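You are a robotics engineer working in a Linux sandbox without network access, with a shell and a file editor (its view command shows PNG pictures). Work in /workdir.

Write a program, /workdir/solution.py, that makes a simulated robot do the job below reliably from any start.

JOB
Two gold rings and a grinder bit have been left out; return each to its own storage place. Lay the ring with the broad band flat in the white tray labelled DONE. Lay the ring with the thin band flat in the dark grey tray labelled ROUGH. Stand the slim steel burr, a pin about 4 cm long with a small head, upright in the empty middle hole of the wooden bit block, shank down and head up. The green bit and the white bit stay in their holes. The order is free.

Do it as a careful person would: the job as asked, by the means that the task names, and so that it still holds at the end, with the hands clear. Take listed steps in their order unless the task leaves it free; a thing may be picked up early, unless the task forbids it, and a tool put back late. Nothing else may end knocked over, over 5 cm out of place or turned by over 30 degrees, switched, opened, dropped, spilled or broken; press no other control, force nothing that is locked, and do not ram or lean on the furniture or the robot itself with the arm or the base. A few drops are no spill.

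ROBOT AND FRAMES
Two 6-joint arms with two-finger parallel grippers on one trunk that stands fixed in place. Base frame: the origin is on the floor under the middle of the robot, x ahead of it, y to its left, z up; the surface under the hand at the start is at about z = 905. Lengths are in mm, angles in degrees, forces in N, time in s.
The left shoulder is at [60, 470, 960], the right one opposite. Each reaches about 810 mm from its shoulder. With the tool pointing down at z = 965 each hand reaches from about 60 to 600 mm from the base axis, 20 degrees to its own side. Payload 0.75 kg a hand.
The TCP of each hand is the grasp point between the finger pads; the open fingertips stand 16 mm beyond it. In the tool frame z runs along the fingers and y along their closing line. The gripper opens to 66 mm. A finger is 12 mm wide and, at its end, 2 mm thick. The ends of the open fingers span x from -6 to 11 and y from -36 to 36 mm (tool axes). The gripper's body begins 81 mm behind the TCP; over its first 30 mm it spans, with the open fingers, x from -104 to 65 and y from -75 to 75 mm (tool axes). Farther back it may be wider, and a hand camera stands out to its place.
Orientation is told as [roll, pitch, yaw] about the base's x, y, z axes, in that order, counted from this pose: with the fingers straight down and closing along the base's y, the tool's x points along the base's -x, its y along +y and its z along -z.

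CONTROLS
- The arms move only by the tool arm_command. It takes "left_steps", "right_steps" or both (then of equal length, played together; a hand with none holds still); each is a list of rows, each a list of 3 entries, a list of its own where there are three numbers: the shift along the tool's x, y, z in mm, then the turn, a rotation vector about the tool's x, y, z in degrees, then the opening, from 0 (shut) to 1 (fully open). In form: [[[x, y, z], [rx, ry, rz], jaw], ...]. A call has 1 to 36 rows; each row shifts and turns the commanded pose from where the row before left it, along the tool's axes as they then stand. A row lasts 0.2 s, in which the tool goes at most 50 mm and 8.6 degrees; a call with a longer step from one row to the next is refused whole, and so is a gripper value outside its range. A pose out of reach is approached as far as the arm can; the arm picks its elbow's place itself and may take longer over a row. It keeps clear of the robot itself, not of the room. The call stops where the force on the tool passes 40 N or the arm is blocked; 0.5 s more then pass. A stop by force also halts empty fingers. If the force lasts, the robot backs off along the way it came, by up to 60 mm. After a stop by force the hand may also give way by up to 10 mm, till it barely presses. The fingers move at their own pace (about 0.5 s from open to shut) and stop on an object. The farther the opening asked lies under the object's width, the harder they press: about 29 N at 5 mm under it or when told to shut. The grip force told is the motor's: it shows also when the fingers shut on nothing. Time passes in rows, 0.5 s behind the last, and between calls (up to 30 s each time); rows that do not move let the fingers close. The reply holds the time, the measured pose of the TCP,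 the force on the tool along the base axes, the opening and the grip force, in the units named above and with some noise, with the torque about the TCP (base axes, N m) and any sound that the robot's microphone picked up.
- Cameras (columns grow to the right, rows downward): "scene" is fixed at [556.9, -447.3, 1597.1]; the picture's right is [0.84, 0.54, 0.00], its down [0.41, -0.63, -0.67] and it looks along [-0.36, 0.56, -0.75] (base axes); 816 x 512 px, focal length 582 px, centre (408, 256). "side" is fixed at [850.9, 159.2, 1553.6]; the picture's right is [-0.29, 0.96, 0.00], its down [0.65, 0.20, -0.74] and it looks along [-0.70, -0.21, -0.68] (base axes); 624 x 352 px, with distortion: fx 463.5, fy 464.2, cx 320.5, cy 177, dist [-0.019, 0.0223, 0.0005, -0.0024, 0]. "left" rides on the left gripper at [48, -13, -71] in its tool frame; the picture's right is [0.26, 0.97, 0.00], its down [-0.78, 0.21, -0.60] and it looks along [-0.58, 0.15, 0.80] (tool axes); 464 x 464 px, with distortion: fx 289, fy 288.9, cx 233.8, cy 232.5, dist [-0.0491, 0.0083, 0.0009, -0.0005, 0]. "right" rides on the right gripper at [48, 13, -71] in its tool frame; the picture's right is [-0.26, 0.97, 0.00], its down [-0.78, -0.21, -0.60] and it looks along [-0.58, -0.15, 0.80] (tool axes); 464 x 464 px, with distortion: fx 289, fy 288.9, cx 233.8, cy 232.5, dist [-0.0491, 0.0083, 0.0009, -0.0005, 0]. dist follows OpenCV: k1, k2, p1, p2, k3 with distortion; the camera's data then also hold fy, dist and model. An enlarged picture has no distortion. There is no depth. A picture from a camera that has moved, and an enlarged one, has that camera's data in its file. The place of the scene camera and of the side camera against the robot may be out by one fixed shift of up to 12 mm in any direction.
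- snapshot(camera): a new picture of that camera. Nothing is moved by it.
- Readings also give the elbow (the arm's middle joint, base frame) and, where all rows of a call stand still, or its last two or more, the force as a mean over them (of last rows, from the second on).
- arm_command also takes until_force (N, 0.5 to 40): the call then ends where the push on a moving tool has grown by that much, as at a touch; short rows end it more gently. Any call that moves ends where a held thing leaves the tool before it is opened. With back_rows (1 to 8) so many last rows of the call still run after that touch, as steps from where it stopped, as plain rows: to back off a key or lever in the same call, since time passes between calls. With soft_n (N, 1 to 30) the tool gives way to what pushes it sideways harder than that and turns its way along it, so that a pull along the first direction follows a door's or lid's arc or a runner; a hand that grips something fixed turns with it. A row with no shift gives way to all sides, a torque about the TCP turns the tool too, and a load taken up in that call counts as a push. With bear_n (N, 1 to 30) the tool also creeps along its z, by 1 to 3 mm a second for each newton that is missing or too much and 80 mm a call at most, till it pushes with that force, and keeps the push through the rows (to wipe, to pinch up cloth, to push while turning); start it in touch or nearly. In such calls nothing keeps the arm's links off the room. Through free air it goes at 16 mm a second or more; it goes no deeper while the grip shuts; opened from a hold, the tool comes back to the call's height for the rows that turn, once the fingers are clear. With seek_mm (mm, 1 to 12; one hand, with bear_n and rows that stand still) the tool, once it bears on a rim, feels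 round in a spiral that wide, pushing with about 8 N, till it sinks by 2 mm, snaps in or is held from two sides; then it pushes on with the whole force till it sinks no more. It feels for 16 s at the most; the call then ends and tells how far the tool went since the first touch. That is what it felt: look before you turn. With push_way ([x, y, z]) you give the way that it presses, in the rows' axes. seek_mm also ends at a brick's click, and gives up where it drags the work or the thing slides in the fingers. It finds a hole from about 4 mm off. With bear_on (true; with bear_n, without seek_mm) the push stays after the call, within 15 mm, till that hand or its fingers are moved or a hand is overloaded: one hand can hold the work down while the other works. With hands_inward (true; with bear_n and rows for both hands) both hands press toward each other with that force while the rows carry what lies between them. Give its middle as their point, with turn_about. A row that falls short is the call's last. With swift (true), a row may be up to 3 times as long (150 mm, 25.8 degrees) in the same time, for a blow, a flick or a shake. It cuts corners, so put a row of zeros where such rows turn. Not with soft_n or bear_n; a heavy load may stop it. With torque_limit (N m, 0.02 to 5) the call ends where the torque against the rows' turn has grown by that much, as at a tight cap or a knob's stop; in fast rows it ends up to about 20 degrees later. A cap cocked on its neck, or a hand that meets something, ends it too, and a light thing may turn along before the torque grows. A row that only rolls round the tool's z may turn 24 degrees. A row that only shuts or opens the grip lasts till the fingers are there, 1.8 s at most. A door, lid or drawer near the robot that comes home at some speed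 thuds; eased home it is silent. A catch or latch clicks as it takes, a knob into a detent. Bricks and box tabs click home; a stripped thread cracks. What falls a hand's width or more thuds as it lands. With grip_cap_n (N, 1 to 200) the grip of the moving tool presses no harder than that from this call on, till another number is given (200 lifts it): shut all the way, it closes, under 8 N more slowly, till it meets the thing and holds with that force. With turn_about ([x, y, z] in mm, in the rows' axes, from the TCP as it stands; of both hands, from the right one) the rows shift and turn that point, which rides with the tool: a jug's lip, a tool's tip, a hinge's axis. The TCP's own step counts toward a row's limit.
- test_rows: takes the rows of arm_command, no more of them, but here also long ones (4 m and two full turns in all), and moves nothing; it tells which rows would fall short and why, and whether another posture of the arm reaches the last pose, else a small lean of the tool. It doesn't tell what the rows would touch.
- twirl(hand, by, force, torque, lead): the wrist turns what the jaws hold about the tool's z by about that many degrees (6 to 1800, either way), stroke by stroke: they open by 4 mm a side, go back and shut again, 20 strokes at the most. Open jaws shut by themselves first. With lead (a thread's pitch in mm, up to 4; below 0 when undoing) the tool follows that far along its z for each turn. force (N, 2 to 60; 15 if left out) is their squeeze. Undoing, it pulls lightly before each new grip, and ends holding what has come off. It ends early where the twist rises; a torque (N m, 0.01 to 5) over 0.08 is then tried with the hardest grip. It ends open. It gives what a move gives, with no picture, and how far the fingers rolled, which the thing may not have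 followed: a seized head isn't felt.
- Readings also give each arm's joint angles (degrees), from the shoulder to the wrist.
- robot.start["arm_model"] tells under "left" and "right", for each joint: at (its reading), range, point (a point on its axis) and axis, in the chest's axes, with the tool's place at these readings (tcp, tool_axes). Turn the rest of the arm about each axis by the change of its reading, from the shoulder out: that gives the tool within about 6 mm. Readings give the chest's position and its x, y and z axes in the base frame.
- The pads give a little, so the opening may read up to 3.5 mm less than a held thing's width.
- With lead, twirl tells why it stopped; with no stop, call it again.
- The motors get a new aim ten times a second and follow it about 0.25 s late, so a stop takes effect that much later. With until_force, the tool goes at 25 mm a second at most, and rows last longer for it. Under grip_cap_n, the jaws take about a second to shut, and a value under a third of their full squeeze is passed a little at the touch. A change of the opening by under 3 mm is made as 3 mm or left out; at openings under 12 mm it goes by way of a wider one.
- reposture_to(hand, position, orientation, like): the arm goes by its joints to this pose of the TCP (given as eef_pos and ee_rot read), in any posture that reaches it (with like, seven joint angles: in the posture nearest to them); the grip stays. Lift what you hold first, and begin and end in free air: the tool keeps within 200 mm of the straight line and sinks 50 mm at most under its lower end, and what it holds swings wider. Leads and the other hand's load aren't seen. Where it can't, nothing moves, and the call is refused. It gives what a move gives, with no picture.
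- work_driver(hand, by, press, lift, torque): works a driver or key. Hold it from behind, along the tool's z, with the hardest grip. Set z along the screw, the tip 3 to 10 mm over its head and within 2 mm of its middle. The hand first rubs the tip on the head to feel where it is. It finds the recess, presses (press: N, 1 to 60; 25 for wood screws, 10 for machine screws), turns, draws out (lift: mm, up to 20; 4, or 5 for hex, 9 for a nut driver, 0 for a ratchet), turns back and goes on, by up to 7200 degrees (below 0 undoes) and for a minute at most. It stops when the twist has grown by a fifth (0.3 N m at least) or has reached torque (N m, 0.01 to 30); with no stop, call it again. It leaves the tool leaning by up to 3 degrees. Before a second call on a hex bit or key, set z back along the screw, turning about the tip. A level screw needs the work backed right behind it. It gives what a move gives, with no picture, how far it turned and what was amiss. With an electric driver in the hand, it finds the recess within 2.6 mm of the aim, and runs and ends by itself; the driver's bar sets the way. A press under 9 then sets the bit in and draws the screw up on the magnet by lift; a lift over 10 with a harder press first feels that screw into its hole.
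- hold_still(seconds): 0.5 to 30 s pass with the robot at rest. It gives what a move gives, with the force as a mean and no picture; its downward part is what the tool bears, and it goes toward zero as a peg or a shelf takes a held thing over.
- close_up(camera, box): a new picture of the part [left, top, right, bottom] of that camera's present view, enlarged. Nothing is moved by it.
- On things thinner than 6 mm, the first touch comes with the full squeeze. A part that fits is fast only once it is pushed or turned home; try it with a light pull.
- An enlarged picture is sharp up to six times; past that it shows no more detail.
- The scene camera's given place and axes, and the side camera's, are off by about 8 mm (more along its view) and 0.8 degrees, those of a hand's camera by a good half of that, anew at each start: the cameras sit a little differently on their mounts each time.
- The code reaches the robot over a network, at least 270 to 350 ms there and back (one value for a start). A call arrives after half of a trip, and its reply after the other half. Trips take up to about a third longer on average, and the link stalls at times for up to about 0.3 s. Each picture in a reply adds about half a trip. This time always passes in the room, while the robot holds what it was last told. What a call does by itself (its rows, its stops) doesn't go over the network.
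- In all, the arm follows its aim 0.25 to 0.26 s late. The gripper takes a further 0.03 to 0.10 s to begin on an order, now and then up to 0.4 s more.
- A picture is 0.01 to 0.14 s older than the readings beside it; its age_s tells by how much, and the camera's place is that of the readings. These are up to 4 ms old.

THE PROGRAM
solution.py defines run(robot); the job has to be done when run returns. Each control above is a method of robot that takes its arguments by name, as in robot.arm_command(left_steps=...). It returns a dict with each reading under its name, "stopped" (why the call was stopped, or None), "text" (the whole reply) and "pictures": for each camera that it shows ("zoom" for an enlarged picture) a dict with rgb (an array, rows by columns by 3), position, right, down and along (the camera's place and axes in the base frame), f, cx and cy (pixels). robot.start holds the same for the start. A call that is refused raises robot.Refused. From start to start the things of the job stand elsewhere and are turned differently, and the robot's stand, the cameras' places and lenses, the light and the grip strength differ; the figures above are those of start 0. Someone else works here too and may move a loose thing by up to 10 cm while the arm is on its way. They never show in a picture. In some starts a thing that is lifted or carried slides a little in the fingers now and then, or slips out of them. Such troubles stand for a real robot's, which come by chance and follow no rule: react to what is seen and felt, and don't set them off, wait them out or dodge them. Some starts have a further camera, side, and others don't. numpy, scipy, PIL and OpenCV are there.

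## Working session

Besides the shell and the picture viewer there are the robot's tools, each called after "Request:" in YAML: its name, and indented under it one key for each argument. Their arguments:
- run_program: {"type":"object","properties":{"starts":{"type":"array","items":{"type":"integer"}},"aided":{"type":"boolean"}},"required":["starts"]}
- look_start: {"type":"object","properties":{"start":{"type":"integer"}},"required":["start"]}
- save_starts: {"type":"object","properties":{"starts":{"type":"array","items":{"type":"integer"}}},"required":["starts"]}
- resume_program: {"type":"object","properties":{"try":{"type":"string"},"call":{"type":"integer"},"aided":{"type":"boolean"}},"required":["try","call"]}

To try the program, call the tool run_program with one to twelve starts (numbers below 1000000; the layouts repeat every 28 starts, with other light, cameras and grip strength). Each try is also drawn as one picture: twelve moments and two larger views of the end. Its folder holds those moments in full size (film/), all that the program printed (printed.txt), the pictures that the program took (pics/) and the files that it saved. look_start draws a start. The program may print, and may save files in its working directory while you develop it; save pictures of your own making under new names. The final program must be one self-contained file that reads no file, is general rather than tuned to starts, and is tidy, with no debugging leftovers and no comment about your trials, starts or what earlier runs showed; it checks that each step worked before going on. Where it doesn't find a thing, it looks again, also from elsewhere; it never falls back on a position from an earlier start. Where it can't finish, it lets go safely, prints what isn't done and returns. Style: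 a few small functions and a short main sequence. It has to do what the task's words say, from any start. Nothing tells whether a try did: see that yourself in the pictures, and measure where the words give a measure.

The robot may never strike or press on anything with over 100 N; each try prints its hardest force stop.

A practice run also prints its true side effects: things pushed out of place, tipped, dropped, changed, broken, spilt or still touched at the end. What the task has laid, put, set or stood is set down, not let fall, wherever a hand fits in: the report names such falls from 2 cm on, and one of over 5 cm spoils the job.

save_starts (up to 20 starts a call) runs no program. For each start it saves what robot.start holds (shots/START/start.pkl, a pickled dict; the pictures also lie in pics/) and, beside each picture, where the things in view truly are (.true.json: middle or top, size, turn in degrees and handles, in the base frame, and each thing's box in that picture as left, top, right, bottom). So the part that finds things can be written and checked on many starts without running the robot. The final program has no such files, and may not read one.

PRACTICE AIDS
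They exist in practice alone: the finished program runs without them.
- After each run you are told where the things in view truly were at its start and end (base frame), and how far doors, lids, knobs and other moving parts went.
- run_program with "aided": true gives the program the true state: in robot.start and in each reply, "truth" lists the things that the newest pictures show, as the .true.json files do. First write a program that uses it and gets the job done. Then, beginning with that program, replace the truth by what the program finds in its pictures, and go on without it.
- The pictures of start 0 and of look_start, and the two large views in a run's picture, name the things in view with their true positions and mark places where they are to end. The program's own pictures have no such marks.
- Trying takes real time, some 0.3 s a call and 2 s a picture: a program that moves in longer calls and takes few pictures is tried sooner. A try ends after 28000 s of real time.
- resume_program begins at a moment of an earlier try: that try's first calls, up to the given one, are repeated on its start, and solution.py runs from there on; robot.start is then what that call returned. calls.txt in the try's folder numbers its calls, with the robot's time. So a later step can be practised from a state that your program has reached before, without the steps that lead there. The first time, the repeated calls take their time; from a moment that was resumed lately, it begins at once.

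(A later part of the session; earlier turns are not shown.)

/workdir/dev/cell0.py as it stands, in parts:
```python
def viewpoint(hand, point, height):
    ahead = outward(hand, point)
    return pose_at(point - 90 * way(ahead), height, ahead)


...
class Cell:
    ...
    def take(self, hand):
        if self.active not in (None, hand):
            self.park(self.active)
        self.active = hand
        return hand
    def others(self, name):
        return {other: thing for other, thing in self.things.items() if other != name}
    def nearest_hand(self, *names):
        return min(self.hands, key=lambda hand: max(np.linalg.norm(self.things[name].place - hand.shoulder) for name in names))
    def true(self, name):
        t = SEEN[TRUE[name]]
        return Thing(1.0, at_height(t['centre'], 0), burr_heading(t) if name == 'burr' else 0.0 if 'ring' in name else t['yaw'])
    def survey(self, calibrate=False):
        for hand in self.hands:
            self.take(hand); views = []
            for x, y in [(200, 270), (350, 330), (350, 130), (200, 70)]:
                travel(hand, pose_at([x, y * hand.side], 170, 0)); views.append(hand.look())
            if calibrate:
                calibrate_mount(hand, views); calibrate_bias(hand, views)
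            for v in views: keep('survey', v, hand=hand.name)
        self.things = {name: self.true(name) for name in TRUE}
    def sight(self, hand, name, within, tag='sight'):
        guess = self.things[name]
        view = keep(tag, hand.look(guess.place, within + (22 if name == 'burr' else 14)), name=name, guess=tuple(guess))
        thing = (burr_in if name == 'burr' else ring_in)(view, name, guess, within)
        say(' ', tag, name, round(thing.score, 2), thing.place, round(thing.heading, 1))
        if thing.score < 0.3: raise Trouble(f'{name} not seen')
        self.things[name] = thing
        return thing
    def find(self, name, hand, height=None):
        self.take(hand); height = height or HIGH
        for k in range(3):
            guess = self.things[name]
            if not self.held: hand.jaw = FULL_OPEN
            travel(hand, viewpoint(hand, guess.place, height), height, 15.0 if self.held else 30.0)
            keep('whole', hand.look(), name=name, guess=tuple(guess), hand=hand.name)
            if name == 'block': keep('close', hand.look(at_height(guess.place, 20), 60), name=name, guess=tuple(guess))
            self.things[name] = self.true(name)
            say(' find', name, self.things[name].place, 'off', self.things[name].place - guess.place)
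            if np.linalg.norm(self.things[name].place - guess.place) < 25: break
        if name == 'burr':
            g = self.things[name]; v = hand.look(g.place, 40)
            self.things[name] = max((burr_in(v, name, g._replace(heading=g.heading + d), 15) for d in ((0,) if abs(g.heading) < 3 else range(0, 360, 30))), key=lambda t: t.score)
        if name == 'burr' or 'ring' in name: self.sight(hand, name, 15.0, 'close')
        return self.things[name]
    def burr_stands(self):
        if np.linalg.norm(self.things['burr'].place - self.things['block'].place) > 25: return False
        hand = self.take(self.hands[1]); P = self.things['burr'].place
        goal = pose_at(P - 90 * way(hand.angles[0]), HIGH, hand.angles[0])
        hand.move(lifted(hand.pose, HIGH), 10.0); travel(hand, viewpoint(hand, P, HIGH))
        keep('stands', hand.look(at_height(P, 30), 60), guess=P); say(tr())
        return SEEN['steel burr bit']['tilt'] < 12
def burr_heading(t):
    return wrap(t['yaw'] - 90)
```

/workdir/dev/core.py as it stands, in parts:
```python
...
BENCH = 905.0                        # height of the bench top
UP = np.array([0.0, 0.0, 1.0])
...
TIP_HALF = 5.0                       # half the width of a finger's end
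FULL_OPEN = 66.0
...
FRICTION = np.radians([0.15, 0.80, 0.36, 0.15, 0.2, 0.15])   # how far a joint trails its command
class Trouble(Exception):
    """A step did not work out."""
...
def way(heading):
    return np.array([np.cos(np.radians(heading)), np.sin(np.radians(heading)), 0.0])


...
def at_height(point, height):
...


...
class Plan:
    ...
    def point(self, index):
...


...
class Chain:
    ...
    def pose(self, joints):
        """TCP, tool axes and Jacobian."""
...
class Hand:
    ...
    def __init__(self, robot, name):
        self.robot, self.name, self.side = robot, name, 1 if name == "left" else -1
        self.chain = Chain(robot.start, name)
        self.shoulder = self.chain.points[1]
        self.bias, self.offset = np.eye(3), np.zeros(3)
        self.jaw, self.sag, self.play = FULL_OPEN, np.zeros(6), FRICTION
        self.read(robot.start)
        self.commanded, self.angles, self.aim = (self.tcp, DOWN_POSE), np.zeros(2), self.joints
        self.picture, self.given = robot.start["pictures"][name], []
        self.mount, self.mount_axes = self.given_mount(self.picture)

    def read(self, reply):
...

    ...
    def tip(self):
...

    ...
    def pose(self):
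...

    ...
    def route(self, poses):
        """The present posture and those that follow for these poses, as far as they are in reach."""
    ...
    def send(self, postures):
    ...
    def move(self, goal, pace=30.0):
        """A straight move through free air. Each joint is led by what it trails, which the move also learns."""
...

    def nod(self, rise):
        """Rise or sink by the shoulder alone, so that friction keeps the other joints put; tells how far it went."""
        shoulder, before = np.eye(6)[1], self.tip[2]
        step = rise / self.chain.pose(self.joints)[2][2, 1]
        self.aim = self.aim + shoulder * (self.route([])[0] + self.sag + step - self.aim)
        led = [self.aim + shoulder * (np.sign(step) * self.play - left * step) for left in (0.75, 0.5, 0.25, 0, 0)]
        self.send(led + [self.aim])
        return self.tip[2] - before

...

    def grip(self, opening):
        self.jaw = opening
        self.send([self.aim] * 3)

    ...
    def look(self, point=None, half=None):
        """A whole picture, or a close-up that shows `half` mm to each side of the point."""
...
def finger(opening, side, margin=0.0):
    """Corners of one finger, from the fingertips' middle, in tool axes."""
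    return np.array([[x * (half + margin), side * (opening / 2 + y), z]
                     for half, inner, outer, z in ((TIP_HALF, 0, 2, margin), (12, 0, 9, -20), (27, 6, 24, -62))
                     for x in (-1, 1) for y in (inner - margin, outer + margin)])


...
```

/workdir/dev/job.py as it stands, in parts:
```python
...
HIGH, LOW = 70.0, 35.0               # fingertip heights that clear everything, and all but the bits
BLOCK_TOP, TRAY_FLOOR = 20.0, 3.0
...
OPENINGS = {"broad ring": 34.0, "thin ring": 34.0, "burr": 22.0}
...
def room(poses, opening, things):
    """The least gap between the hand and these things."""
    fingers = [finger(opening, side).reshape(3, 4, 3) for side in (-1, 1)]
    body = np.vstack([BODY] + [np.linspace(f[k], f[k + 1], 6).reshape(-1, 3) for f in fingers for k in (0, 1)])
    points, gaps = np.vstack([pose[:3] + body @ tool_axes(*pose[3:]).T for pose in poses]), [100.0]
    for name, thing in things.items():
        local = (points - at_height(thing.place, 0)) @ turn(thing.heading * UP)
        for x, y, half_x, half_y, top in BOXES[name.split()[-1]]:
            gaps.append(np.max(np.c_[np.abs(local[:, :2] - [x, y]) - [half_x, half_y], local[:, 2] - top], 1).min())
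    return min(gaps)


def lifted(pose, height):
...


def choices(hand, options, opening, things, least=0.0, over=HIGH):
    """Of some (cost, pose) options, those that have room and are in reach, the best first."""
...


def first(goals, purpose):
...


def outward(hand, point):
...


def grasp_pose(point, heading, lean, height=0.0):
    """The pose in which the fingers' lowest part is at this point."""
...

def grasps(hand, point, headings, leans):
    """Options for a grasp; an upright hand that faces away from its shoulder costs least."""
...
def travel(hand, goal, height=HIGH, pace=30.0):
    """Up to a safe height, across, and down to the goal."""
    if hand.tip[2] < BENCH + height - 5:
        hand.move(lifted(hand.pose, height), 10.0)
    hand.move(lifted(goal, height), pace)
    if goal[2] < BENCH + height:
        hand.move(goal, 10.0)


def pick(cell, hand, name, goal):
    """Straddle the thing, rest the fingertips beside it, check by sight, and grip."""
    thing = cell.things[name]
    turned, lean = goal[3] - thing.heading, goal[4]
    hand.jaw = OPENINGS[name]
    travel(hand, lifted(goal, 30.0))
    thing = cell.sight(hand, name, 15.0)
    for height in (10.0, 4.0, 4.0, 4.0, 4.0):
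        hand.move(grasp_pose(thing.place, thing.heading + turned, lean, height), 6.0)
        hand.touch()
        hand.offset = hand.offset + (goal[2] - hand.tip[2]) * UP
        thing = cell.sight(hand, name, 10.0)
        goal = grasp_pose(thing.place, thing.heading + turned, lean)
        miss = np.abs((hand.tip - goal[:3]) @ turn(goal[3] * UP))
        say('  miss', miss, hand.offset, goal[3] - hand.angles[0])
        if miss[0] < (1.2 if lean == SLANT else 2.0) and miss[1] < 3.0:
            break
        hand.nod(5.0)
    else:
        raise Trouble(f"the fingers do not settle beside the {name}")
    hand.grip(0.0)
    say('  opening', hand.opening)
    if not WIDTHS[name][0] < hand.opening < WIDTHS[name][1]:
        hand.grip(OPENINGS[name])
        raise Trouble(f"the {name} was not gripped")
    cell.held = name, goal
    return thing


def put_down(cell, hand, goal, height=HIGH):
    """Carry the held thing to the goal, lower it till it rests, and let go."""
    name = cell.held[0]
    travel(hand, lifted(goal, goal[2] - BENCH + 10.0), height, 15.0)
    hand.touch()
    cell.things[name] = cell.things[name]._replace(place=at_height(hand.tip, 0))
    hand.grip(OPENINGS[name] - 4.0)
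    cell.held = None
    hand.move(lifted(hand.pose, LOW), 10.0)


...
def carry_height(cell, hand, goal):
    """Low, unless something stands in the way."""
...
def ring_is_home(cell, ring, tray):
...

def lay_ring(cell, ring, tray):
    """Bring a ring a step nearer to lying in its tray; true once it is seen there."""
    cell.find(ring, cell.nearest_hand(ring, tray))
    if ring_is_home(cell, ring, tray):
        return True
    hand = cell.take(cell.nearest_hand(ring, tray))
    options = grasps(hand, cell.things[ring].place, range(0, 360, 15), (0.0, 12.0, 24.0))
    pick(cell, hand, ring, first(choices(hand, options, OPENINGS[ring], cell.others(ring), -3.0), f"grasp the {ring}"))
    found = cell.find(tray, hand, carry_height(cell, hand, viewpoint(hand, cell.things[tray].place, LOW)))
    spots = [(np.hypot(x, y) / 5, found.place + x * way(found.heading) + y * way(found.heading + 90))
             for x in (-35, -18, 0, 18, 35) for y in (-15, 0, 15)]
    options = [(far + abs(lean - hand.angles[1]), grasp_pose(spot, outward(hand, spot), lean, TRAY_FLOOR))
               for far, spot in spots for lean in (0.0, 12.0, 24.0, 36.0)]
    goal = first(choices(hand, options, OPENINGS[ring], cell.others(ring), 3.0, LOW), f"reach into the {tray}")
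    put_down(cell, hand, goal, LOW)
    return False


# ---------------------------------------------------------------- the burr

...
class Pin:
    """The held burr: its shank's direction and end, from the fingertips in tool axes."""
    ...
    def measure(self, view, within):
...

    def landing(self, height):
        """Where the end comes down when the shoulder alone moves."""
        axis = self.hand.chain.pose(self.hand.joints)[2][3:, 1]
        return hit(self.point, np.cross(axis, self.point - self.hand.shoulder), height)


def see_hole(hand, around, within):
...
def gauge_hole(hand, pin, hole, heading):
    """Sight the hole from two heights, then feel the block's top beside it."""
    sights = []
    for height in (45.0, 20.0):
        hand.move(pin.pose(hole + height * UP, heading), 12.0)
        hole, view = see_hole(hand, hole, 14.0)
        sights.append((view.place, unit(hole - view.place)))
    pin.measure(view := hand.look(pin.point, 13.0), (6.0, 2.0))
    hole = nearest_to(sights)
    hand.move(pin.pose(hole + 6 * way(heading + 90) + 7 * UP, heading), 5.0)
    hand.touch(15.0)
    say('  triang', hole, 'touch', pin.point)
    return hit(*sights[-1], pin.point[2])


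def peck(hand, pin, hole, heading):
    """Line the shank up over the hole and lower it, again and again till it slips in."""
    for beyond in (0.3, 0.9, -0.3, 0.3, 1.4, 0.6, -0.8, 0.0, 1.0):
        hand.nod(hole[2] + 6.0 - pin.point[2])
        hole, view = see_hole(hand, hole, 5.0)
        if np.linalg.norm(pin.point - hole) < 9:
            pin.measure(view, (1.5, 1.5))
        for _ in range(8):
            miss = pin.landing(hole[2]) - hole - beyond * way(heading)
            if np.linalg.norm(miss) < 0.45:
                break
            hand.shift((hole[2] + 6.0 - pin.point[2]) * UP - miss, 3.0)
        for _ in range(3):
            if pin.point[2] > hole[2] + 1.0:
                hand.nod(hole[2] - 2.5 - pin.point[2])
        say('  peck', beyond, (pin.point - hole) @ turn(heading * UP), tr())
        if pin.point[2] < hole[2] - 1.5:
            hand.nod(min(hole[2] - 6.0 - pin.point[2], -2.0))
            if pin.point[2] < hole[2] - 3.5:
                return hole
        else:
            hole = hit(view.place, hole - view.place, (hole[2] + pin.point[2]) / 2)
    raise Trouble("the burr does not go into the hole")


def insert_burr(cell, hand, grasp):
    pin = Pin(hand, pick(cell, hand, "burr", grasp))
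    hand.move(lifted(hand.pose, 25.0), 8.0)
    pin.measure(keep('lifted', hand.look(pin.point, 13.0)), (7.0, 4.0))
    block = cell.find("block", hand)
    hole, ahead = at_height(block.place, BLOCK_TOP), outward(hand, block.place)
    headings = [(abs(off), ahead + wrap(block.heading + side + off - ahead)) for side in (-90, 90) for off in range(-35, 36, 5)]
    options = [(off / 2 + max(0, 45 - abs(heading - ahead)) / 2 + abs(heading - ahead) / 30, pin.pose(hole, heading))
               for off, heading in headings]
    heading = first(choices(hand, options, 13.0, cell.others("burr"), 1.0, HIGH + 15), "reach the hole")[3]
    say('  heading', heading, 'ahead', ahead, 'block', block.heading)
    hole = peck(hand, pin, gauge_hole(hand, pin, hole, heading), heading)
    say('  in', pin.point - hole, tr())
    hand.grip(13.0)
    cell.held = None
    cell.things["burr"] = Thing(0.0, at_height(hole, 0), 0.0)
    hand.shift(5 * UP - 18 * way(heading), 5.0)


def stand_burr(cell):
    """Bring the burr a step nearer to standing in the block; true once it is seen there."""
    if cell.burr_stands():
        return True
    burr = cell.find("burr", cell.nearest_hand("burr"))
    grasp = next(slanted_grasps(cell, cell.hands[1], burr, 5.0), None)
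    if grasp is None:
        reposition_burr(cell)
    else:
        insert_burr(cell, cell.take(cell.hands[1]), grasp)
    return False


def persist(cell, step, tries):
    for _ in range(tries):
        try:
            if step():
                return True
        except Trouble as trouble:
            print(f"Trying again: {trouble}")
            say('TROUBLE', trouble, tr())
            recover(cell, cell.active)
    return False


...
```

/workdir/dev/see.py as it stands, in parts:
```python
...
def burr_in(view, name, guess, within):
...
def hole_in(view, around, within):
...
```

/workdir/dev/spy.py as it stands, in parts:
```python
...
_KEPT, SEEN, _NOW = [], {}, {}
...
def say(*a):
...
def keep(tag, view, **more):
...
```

View /workdir/out/m1.png

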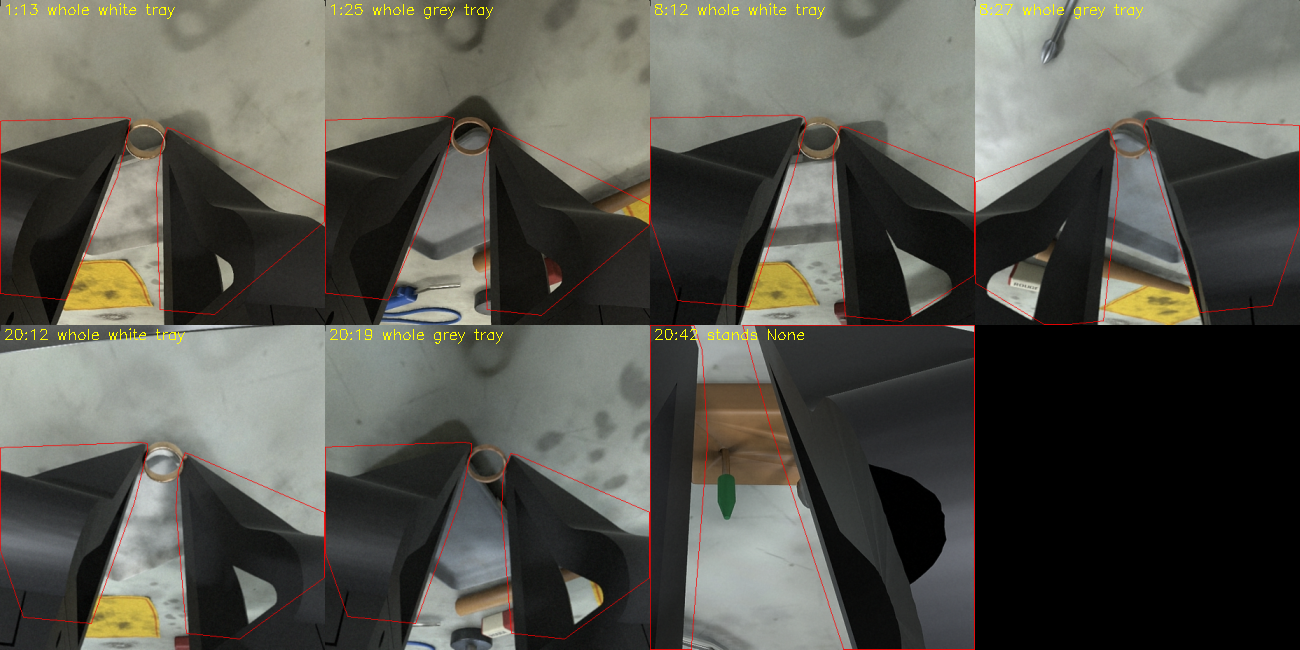

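```bash
cd /workdir; python3 - <<'E'
s=open('dev/core.py').read()
a=s.index('    def nod(self'); b=s.index('    def grip(self')
s=s[:a]+'''    def nod(self, height):
        """Go up or down to a height by the shoulder alone, so that friction keeps the other joints put."""
        shoulder, rise = np.eye(6)[1], height - self.tip[2]
        step = (rise - self.lag * (rise < 0)) / self.chain.pose(self.joints)[2][2, 1]
        self.aim = self.aim + shoulder * (self.route([])[0] + self.sag + step - self.aim)
        led = [self.aim + shoulder * (np.sign(step) * self.play - left * step) for left in (0.75, 0.5, 0.25, 0, 0)]
        self.send(led + [self.aim])

    def touch(self, step=2.5, most=32.0):
        """Sink in short steps until the hand stays behind its command: it then rests on something."""
        self.lag, lags = 0.0, []
        for height in self.tip[2] - np.arange(step, most, step):
            before = self.tip[2]
            self.nod(height)
            lags.append(self.tip[2] - height)
            if len(lags) > 2 and lags[-1] > np.mean(sorted(lags)[:2]) + 1.2 * step and before - self.tip[2] < 0.4 * step:
                self.lag = np.median(lags[:-2])
                say('   lags', np.array(lags))
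                return
        raise Trouble(f"the {self.name} hand finds nothing under it")

'''+s[b:]
s=s.replace("self.jaw, self.sag, self.play = FULL_OPEN, np.zeros(6), FRICTION","self.jaw, self.sag, self.play, self.lag = FULL_OPEN, np.zeros(6), FRICTION, 0.0")
s=s.replace('''((TIP_HALF, 0, 2, margin), (12, 0, 9, -20), (27, 6, 24, -62))''','''((TIP_HALF, 0, 2, margin), (12, 0, 9, -20), (27, 6, 24, -62), (27, 4, 40, -80))''')
open('dev/core.py','w').write(s)

s=open('dev/job.py').read()
s=s.replace("reshape(3, 4, 3)","reshape(4, 4, 3)").replace("for k in (0, 1)])","for k in range(3)])")
s=s.replace('''        hand.move(lifted(hand.pose, height), 10.0)
    hand.move(lifted(goal, height), pace)''','''        above = lifted(hand.pose, height)
        if len(hand.route([above])) < 2:
            above[:3] -= 40 * way(outward(hand, hand.tip))
        hand.move(above, 10.0)
    hand.move(lifted(goal, height), pace)''')
s=s.replace("hand.nod(5.0)","hand.nod(hand.tip[2] + 6.0)").replace("(10.0, 4.0, 4.0, 4.0, 4.0)","(12.0, 6.0, 6.0, 6.0, 6.0)")
s=s.replace("lifted(goal, goal[2] - BENCH + 10.0)","lifted(goal, goal[2] - BENCH + 12.0)")
s=s.replace("hand.nod(hole[2] + 6.0 - pin.point[2])","pin.nod(hole[2] + 6.0)").replace("hand.nod(hole[2] - 2.5 - pin.point[2])","pin.nod(hole[2] - 2.5)")
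s=s.replace("hand.nod(min(hole[2] - 6.0 - pin.point[2], -2.0))","pin.nod(min(hole[2] - 6.0, pin.point[2] - 1.5))")
s=s.replace('''    def landing(self''','''    def nod(self, height):
        self.hand.nod(height + self.hand.tip[2] - self.point[2])

    def landing(self''')
s=s.replace("hand.touch(15.0)","hand.touch(2.0, 22.0)").replace("+ 7 * UP, heading), 5.0)","+ 8 * UP, heading), 5.0)")
s=s.replace("for height in (45.0, 20.0):","for height, within in ((45.0, 20.0), (20.0, 14.0)):").replace("see_hole(hand, hole, 14.0)","see_hole(hand, hole, within)")
a=s.index('def lay_ring'); b=s.index('# ---------------------------------------------------------------- the burr')
s=s[:a]+'''def tray_pose(cell, hand, ring, tray):
    """Where the hand sets the ring down: as near the tray's middle and as upright as it can."""
    place, heading = cell.things[tray][1:]
    spots = [(np.hypot(x, y) / 3, place + x * way(heading) + y * way(heading + 90)) for x in (-32, -16, 0, 16, 32) for y in (-12, 0, 12)]
    options = [(far + lean, grasp_pose(spot, outward(hand, spot), lean, TRAY_FLOOR)) for far, spot in spots for lean in (0.0, 12.0, 24.0, 36.0)]
    return first(choices(hand, options, OPENINGS[ring], cell.others(ring), 3.0), f"reach into the {tray}")


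def lay_ring(cell, ring, tray):
    """Bring a ring a step nearer to lying in its tray; true once it is seen there."""
    hand = cell.nearest_hand(ring, tray)
    cell.find(tray, hand)
    cell.find(ring, hand)
    if ring_is_home(cell, ring, tray):
        return True
    goal = tray_pose(cell, hand, ring, tray)
    options = grasps(hand, cell.things[ring].place, range(0, 360, 15), (0.0, 12.0, 24.0))
    pick(cell, hand, ring, first(choices(hand, options, OPENINGS[ring], cell.others(ring), -3.0), f"grasp the {ring}"))
    height = carry_height(cell, hand, goal)
    travel(hand, lifted(goal, LOW), height, 15.0)
    cell.sight(hand, tray, 20.0)
    put_down(cell, hand, tray_pose(cell, hand, ring, tray), LOW)
    return False


'''+s[b:]
a=s.index('def insert_burr'); b=s.index('    hole, ahead = at_height(block.place')
s=s[:a]+'''def insert_burr(cell, hand, grasp):
    pin, block = Pin(hand, pick(cell, hand, "burr", grasp)), cell.things["block"]
    hand.move(lifted(hand.pose, 25.0), 8.0)
    pin.measure(keep('lifted', hand.look(pin.point, 13.0)), (7.0, 4.0))
'''+s[b:]
s=s.replace("    hole = peck(hand, pin, gauge","    travel(hand, pin.pose(hole + 45 * UP, heading), HIGH + 5, 12.0)\n    hole = peck(hand, pin, gauge")
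s=s.replace('''    if cell.burr_stands():''','''    cell.find("block", cell.hands[1])
    if cell.burr_stands():''')
s=s.replace('''            print(f"Trying again: {trouble}")\n''','')
open('dev/job.py','w').write(s)

s=open('dev/cell0.py').read()
a=s.index('    def sight('); b=s.index('def burr_heading')
s=s[:a]+'''    def sight(self, hand, name, within, tag='sight'):
        guess = self.things[name]
        if 'tray' in name:
            keep('check', hand.look(), name=name, guess=tuple(guess), hand=hand.name); return guess
        view = keep(tag, hand.look(guess.place, within + (22 if name == 'burr' else 14)), name=name, guess=tuple(guess), hand=hand.name)
        thing = (burr_in if name == 'burr' else ring_in)(view, name, guess, within)
        say(' ', tag, name, round(thing.score, 2), thing.place, round(thing.heading, 1))
        if thing.score < 0.3: raise Trouble(f'{name} not seen')
        self.things[name] = thing
        return thing
    def find(self, name, hand):
        self.take(hand)
        for k in range(3):
            guess = self.things[name]
            if hand.tip[2] < BENCH + HIGH - 5: travel(hand, lifted(hand.pose, HIGH))
            hand.jaw = FULL_OPEN
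            travel(hand, viewpoint(hand, guess.place, HIGH))
            keep('whole', hand.look(), name=name, guess=tuple(guess), hand=hand.name)
            self.things[name] = g = self.true(name)
            if np.linalg.norm(g.place - guess.place) < 35: break
            say(' find', name, g.place, 'off', g.place - guess.place)
        if name == 'block':
            v = keep('close', hand.look(at_height(g.place, 25), 65), name=name, guess=tuple(g), hand=hand.name)
            h = hole_in(v, at_height(g.place, 20), 22); say('  block hole', round(h.score, 2), h.place - g.place)
            if h.score > 0.6: self.things[name] = g._replace(place=at_height(h.place, 0))
        if name == 'burr':
            v = keep('wide', hand.look(g.place, 50), name=name, guess=tuple(g), hand=hand.name)
            self.things[name] = max((burr_in(v, name, g._replace(heading=g.heading + d), 25) for d in ((0,) if abs(g.heading) < 3 else range(0, 360, 30))), key=lambda t: t.score)
        if name == 'burr' or 'ring' in name: self.sight(hand, name, 15.0 if name == 'burr' else 30.0, 'close')
        return self.things[name]
    def burr_stands(self):
        return SEEN['steel burr bit']['tilt'] < 12
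'''+s[b:]
s=s.replace("            for v in views: keep('survey', v, hand=hand.name)","            for v in views: keep('survey', v, hand=hand.name, mount=hand.mount, opening=hand.opening)")
open('dev/cell0.py','w').write(s)
E
cat dev/core.py dev/see.py dev/job.py dev/cell0.py dev/spy.py > solution.py; python3 -m pyflakes solution.py 2>/dev/null | head; python3 -c "import ast;ast.parse(open('solution.py').read())"
```

```text
(no output)
```

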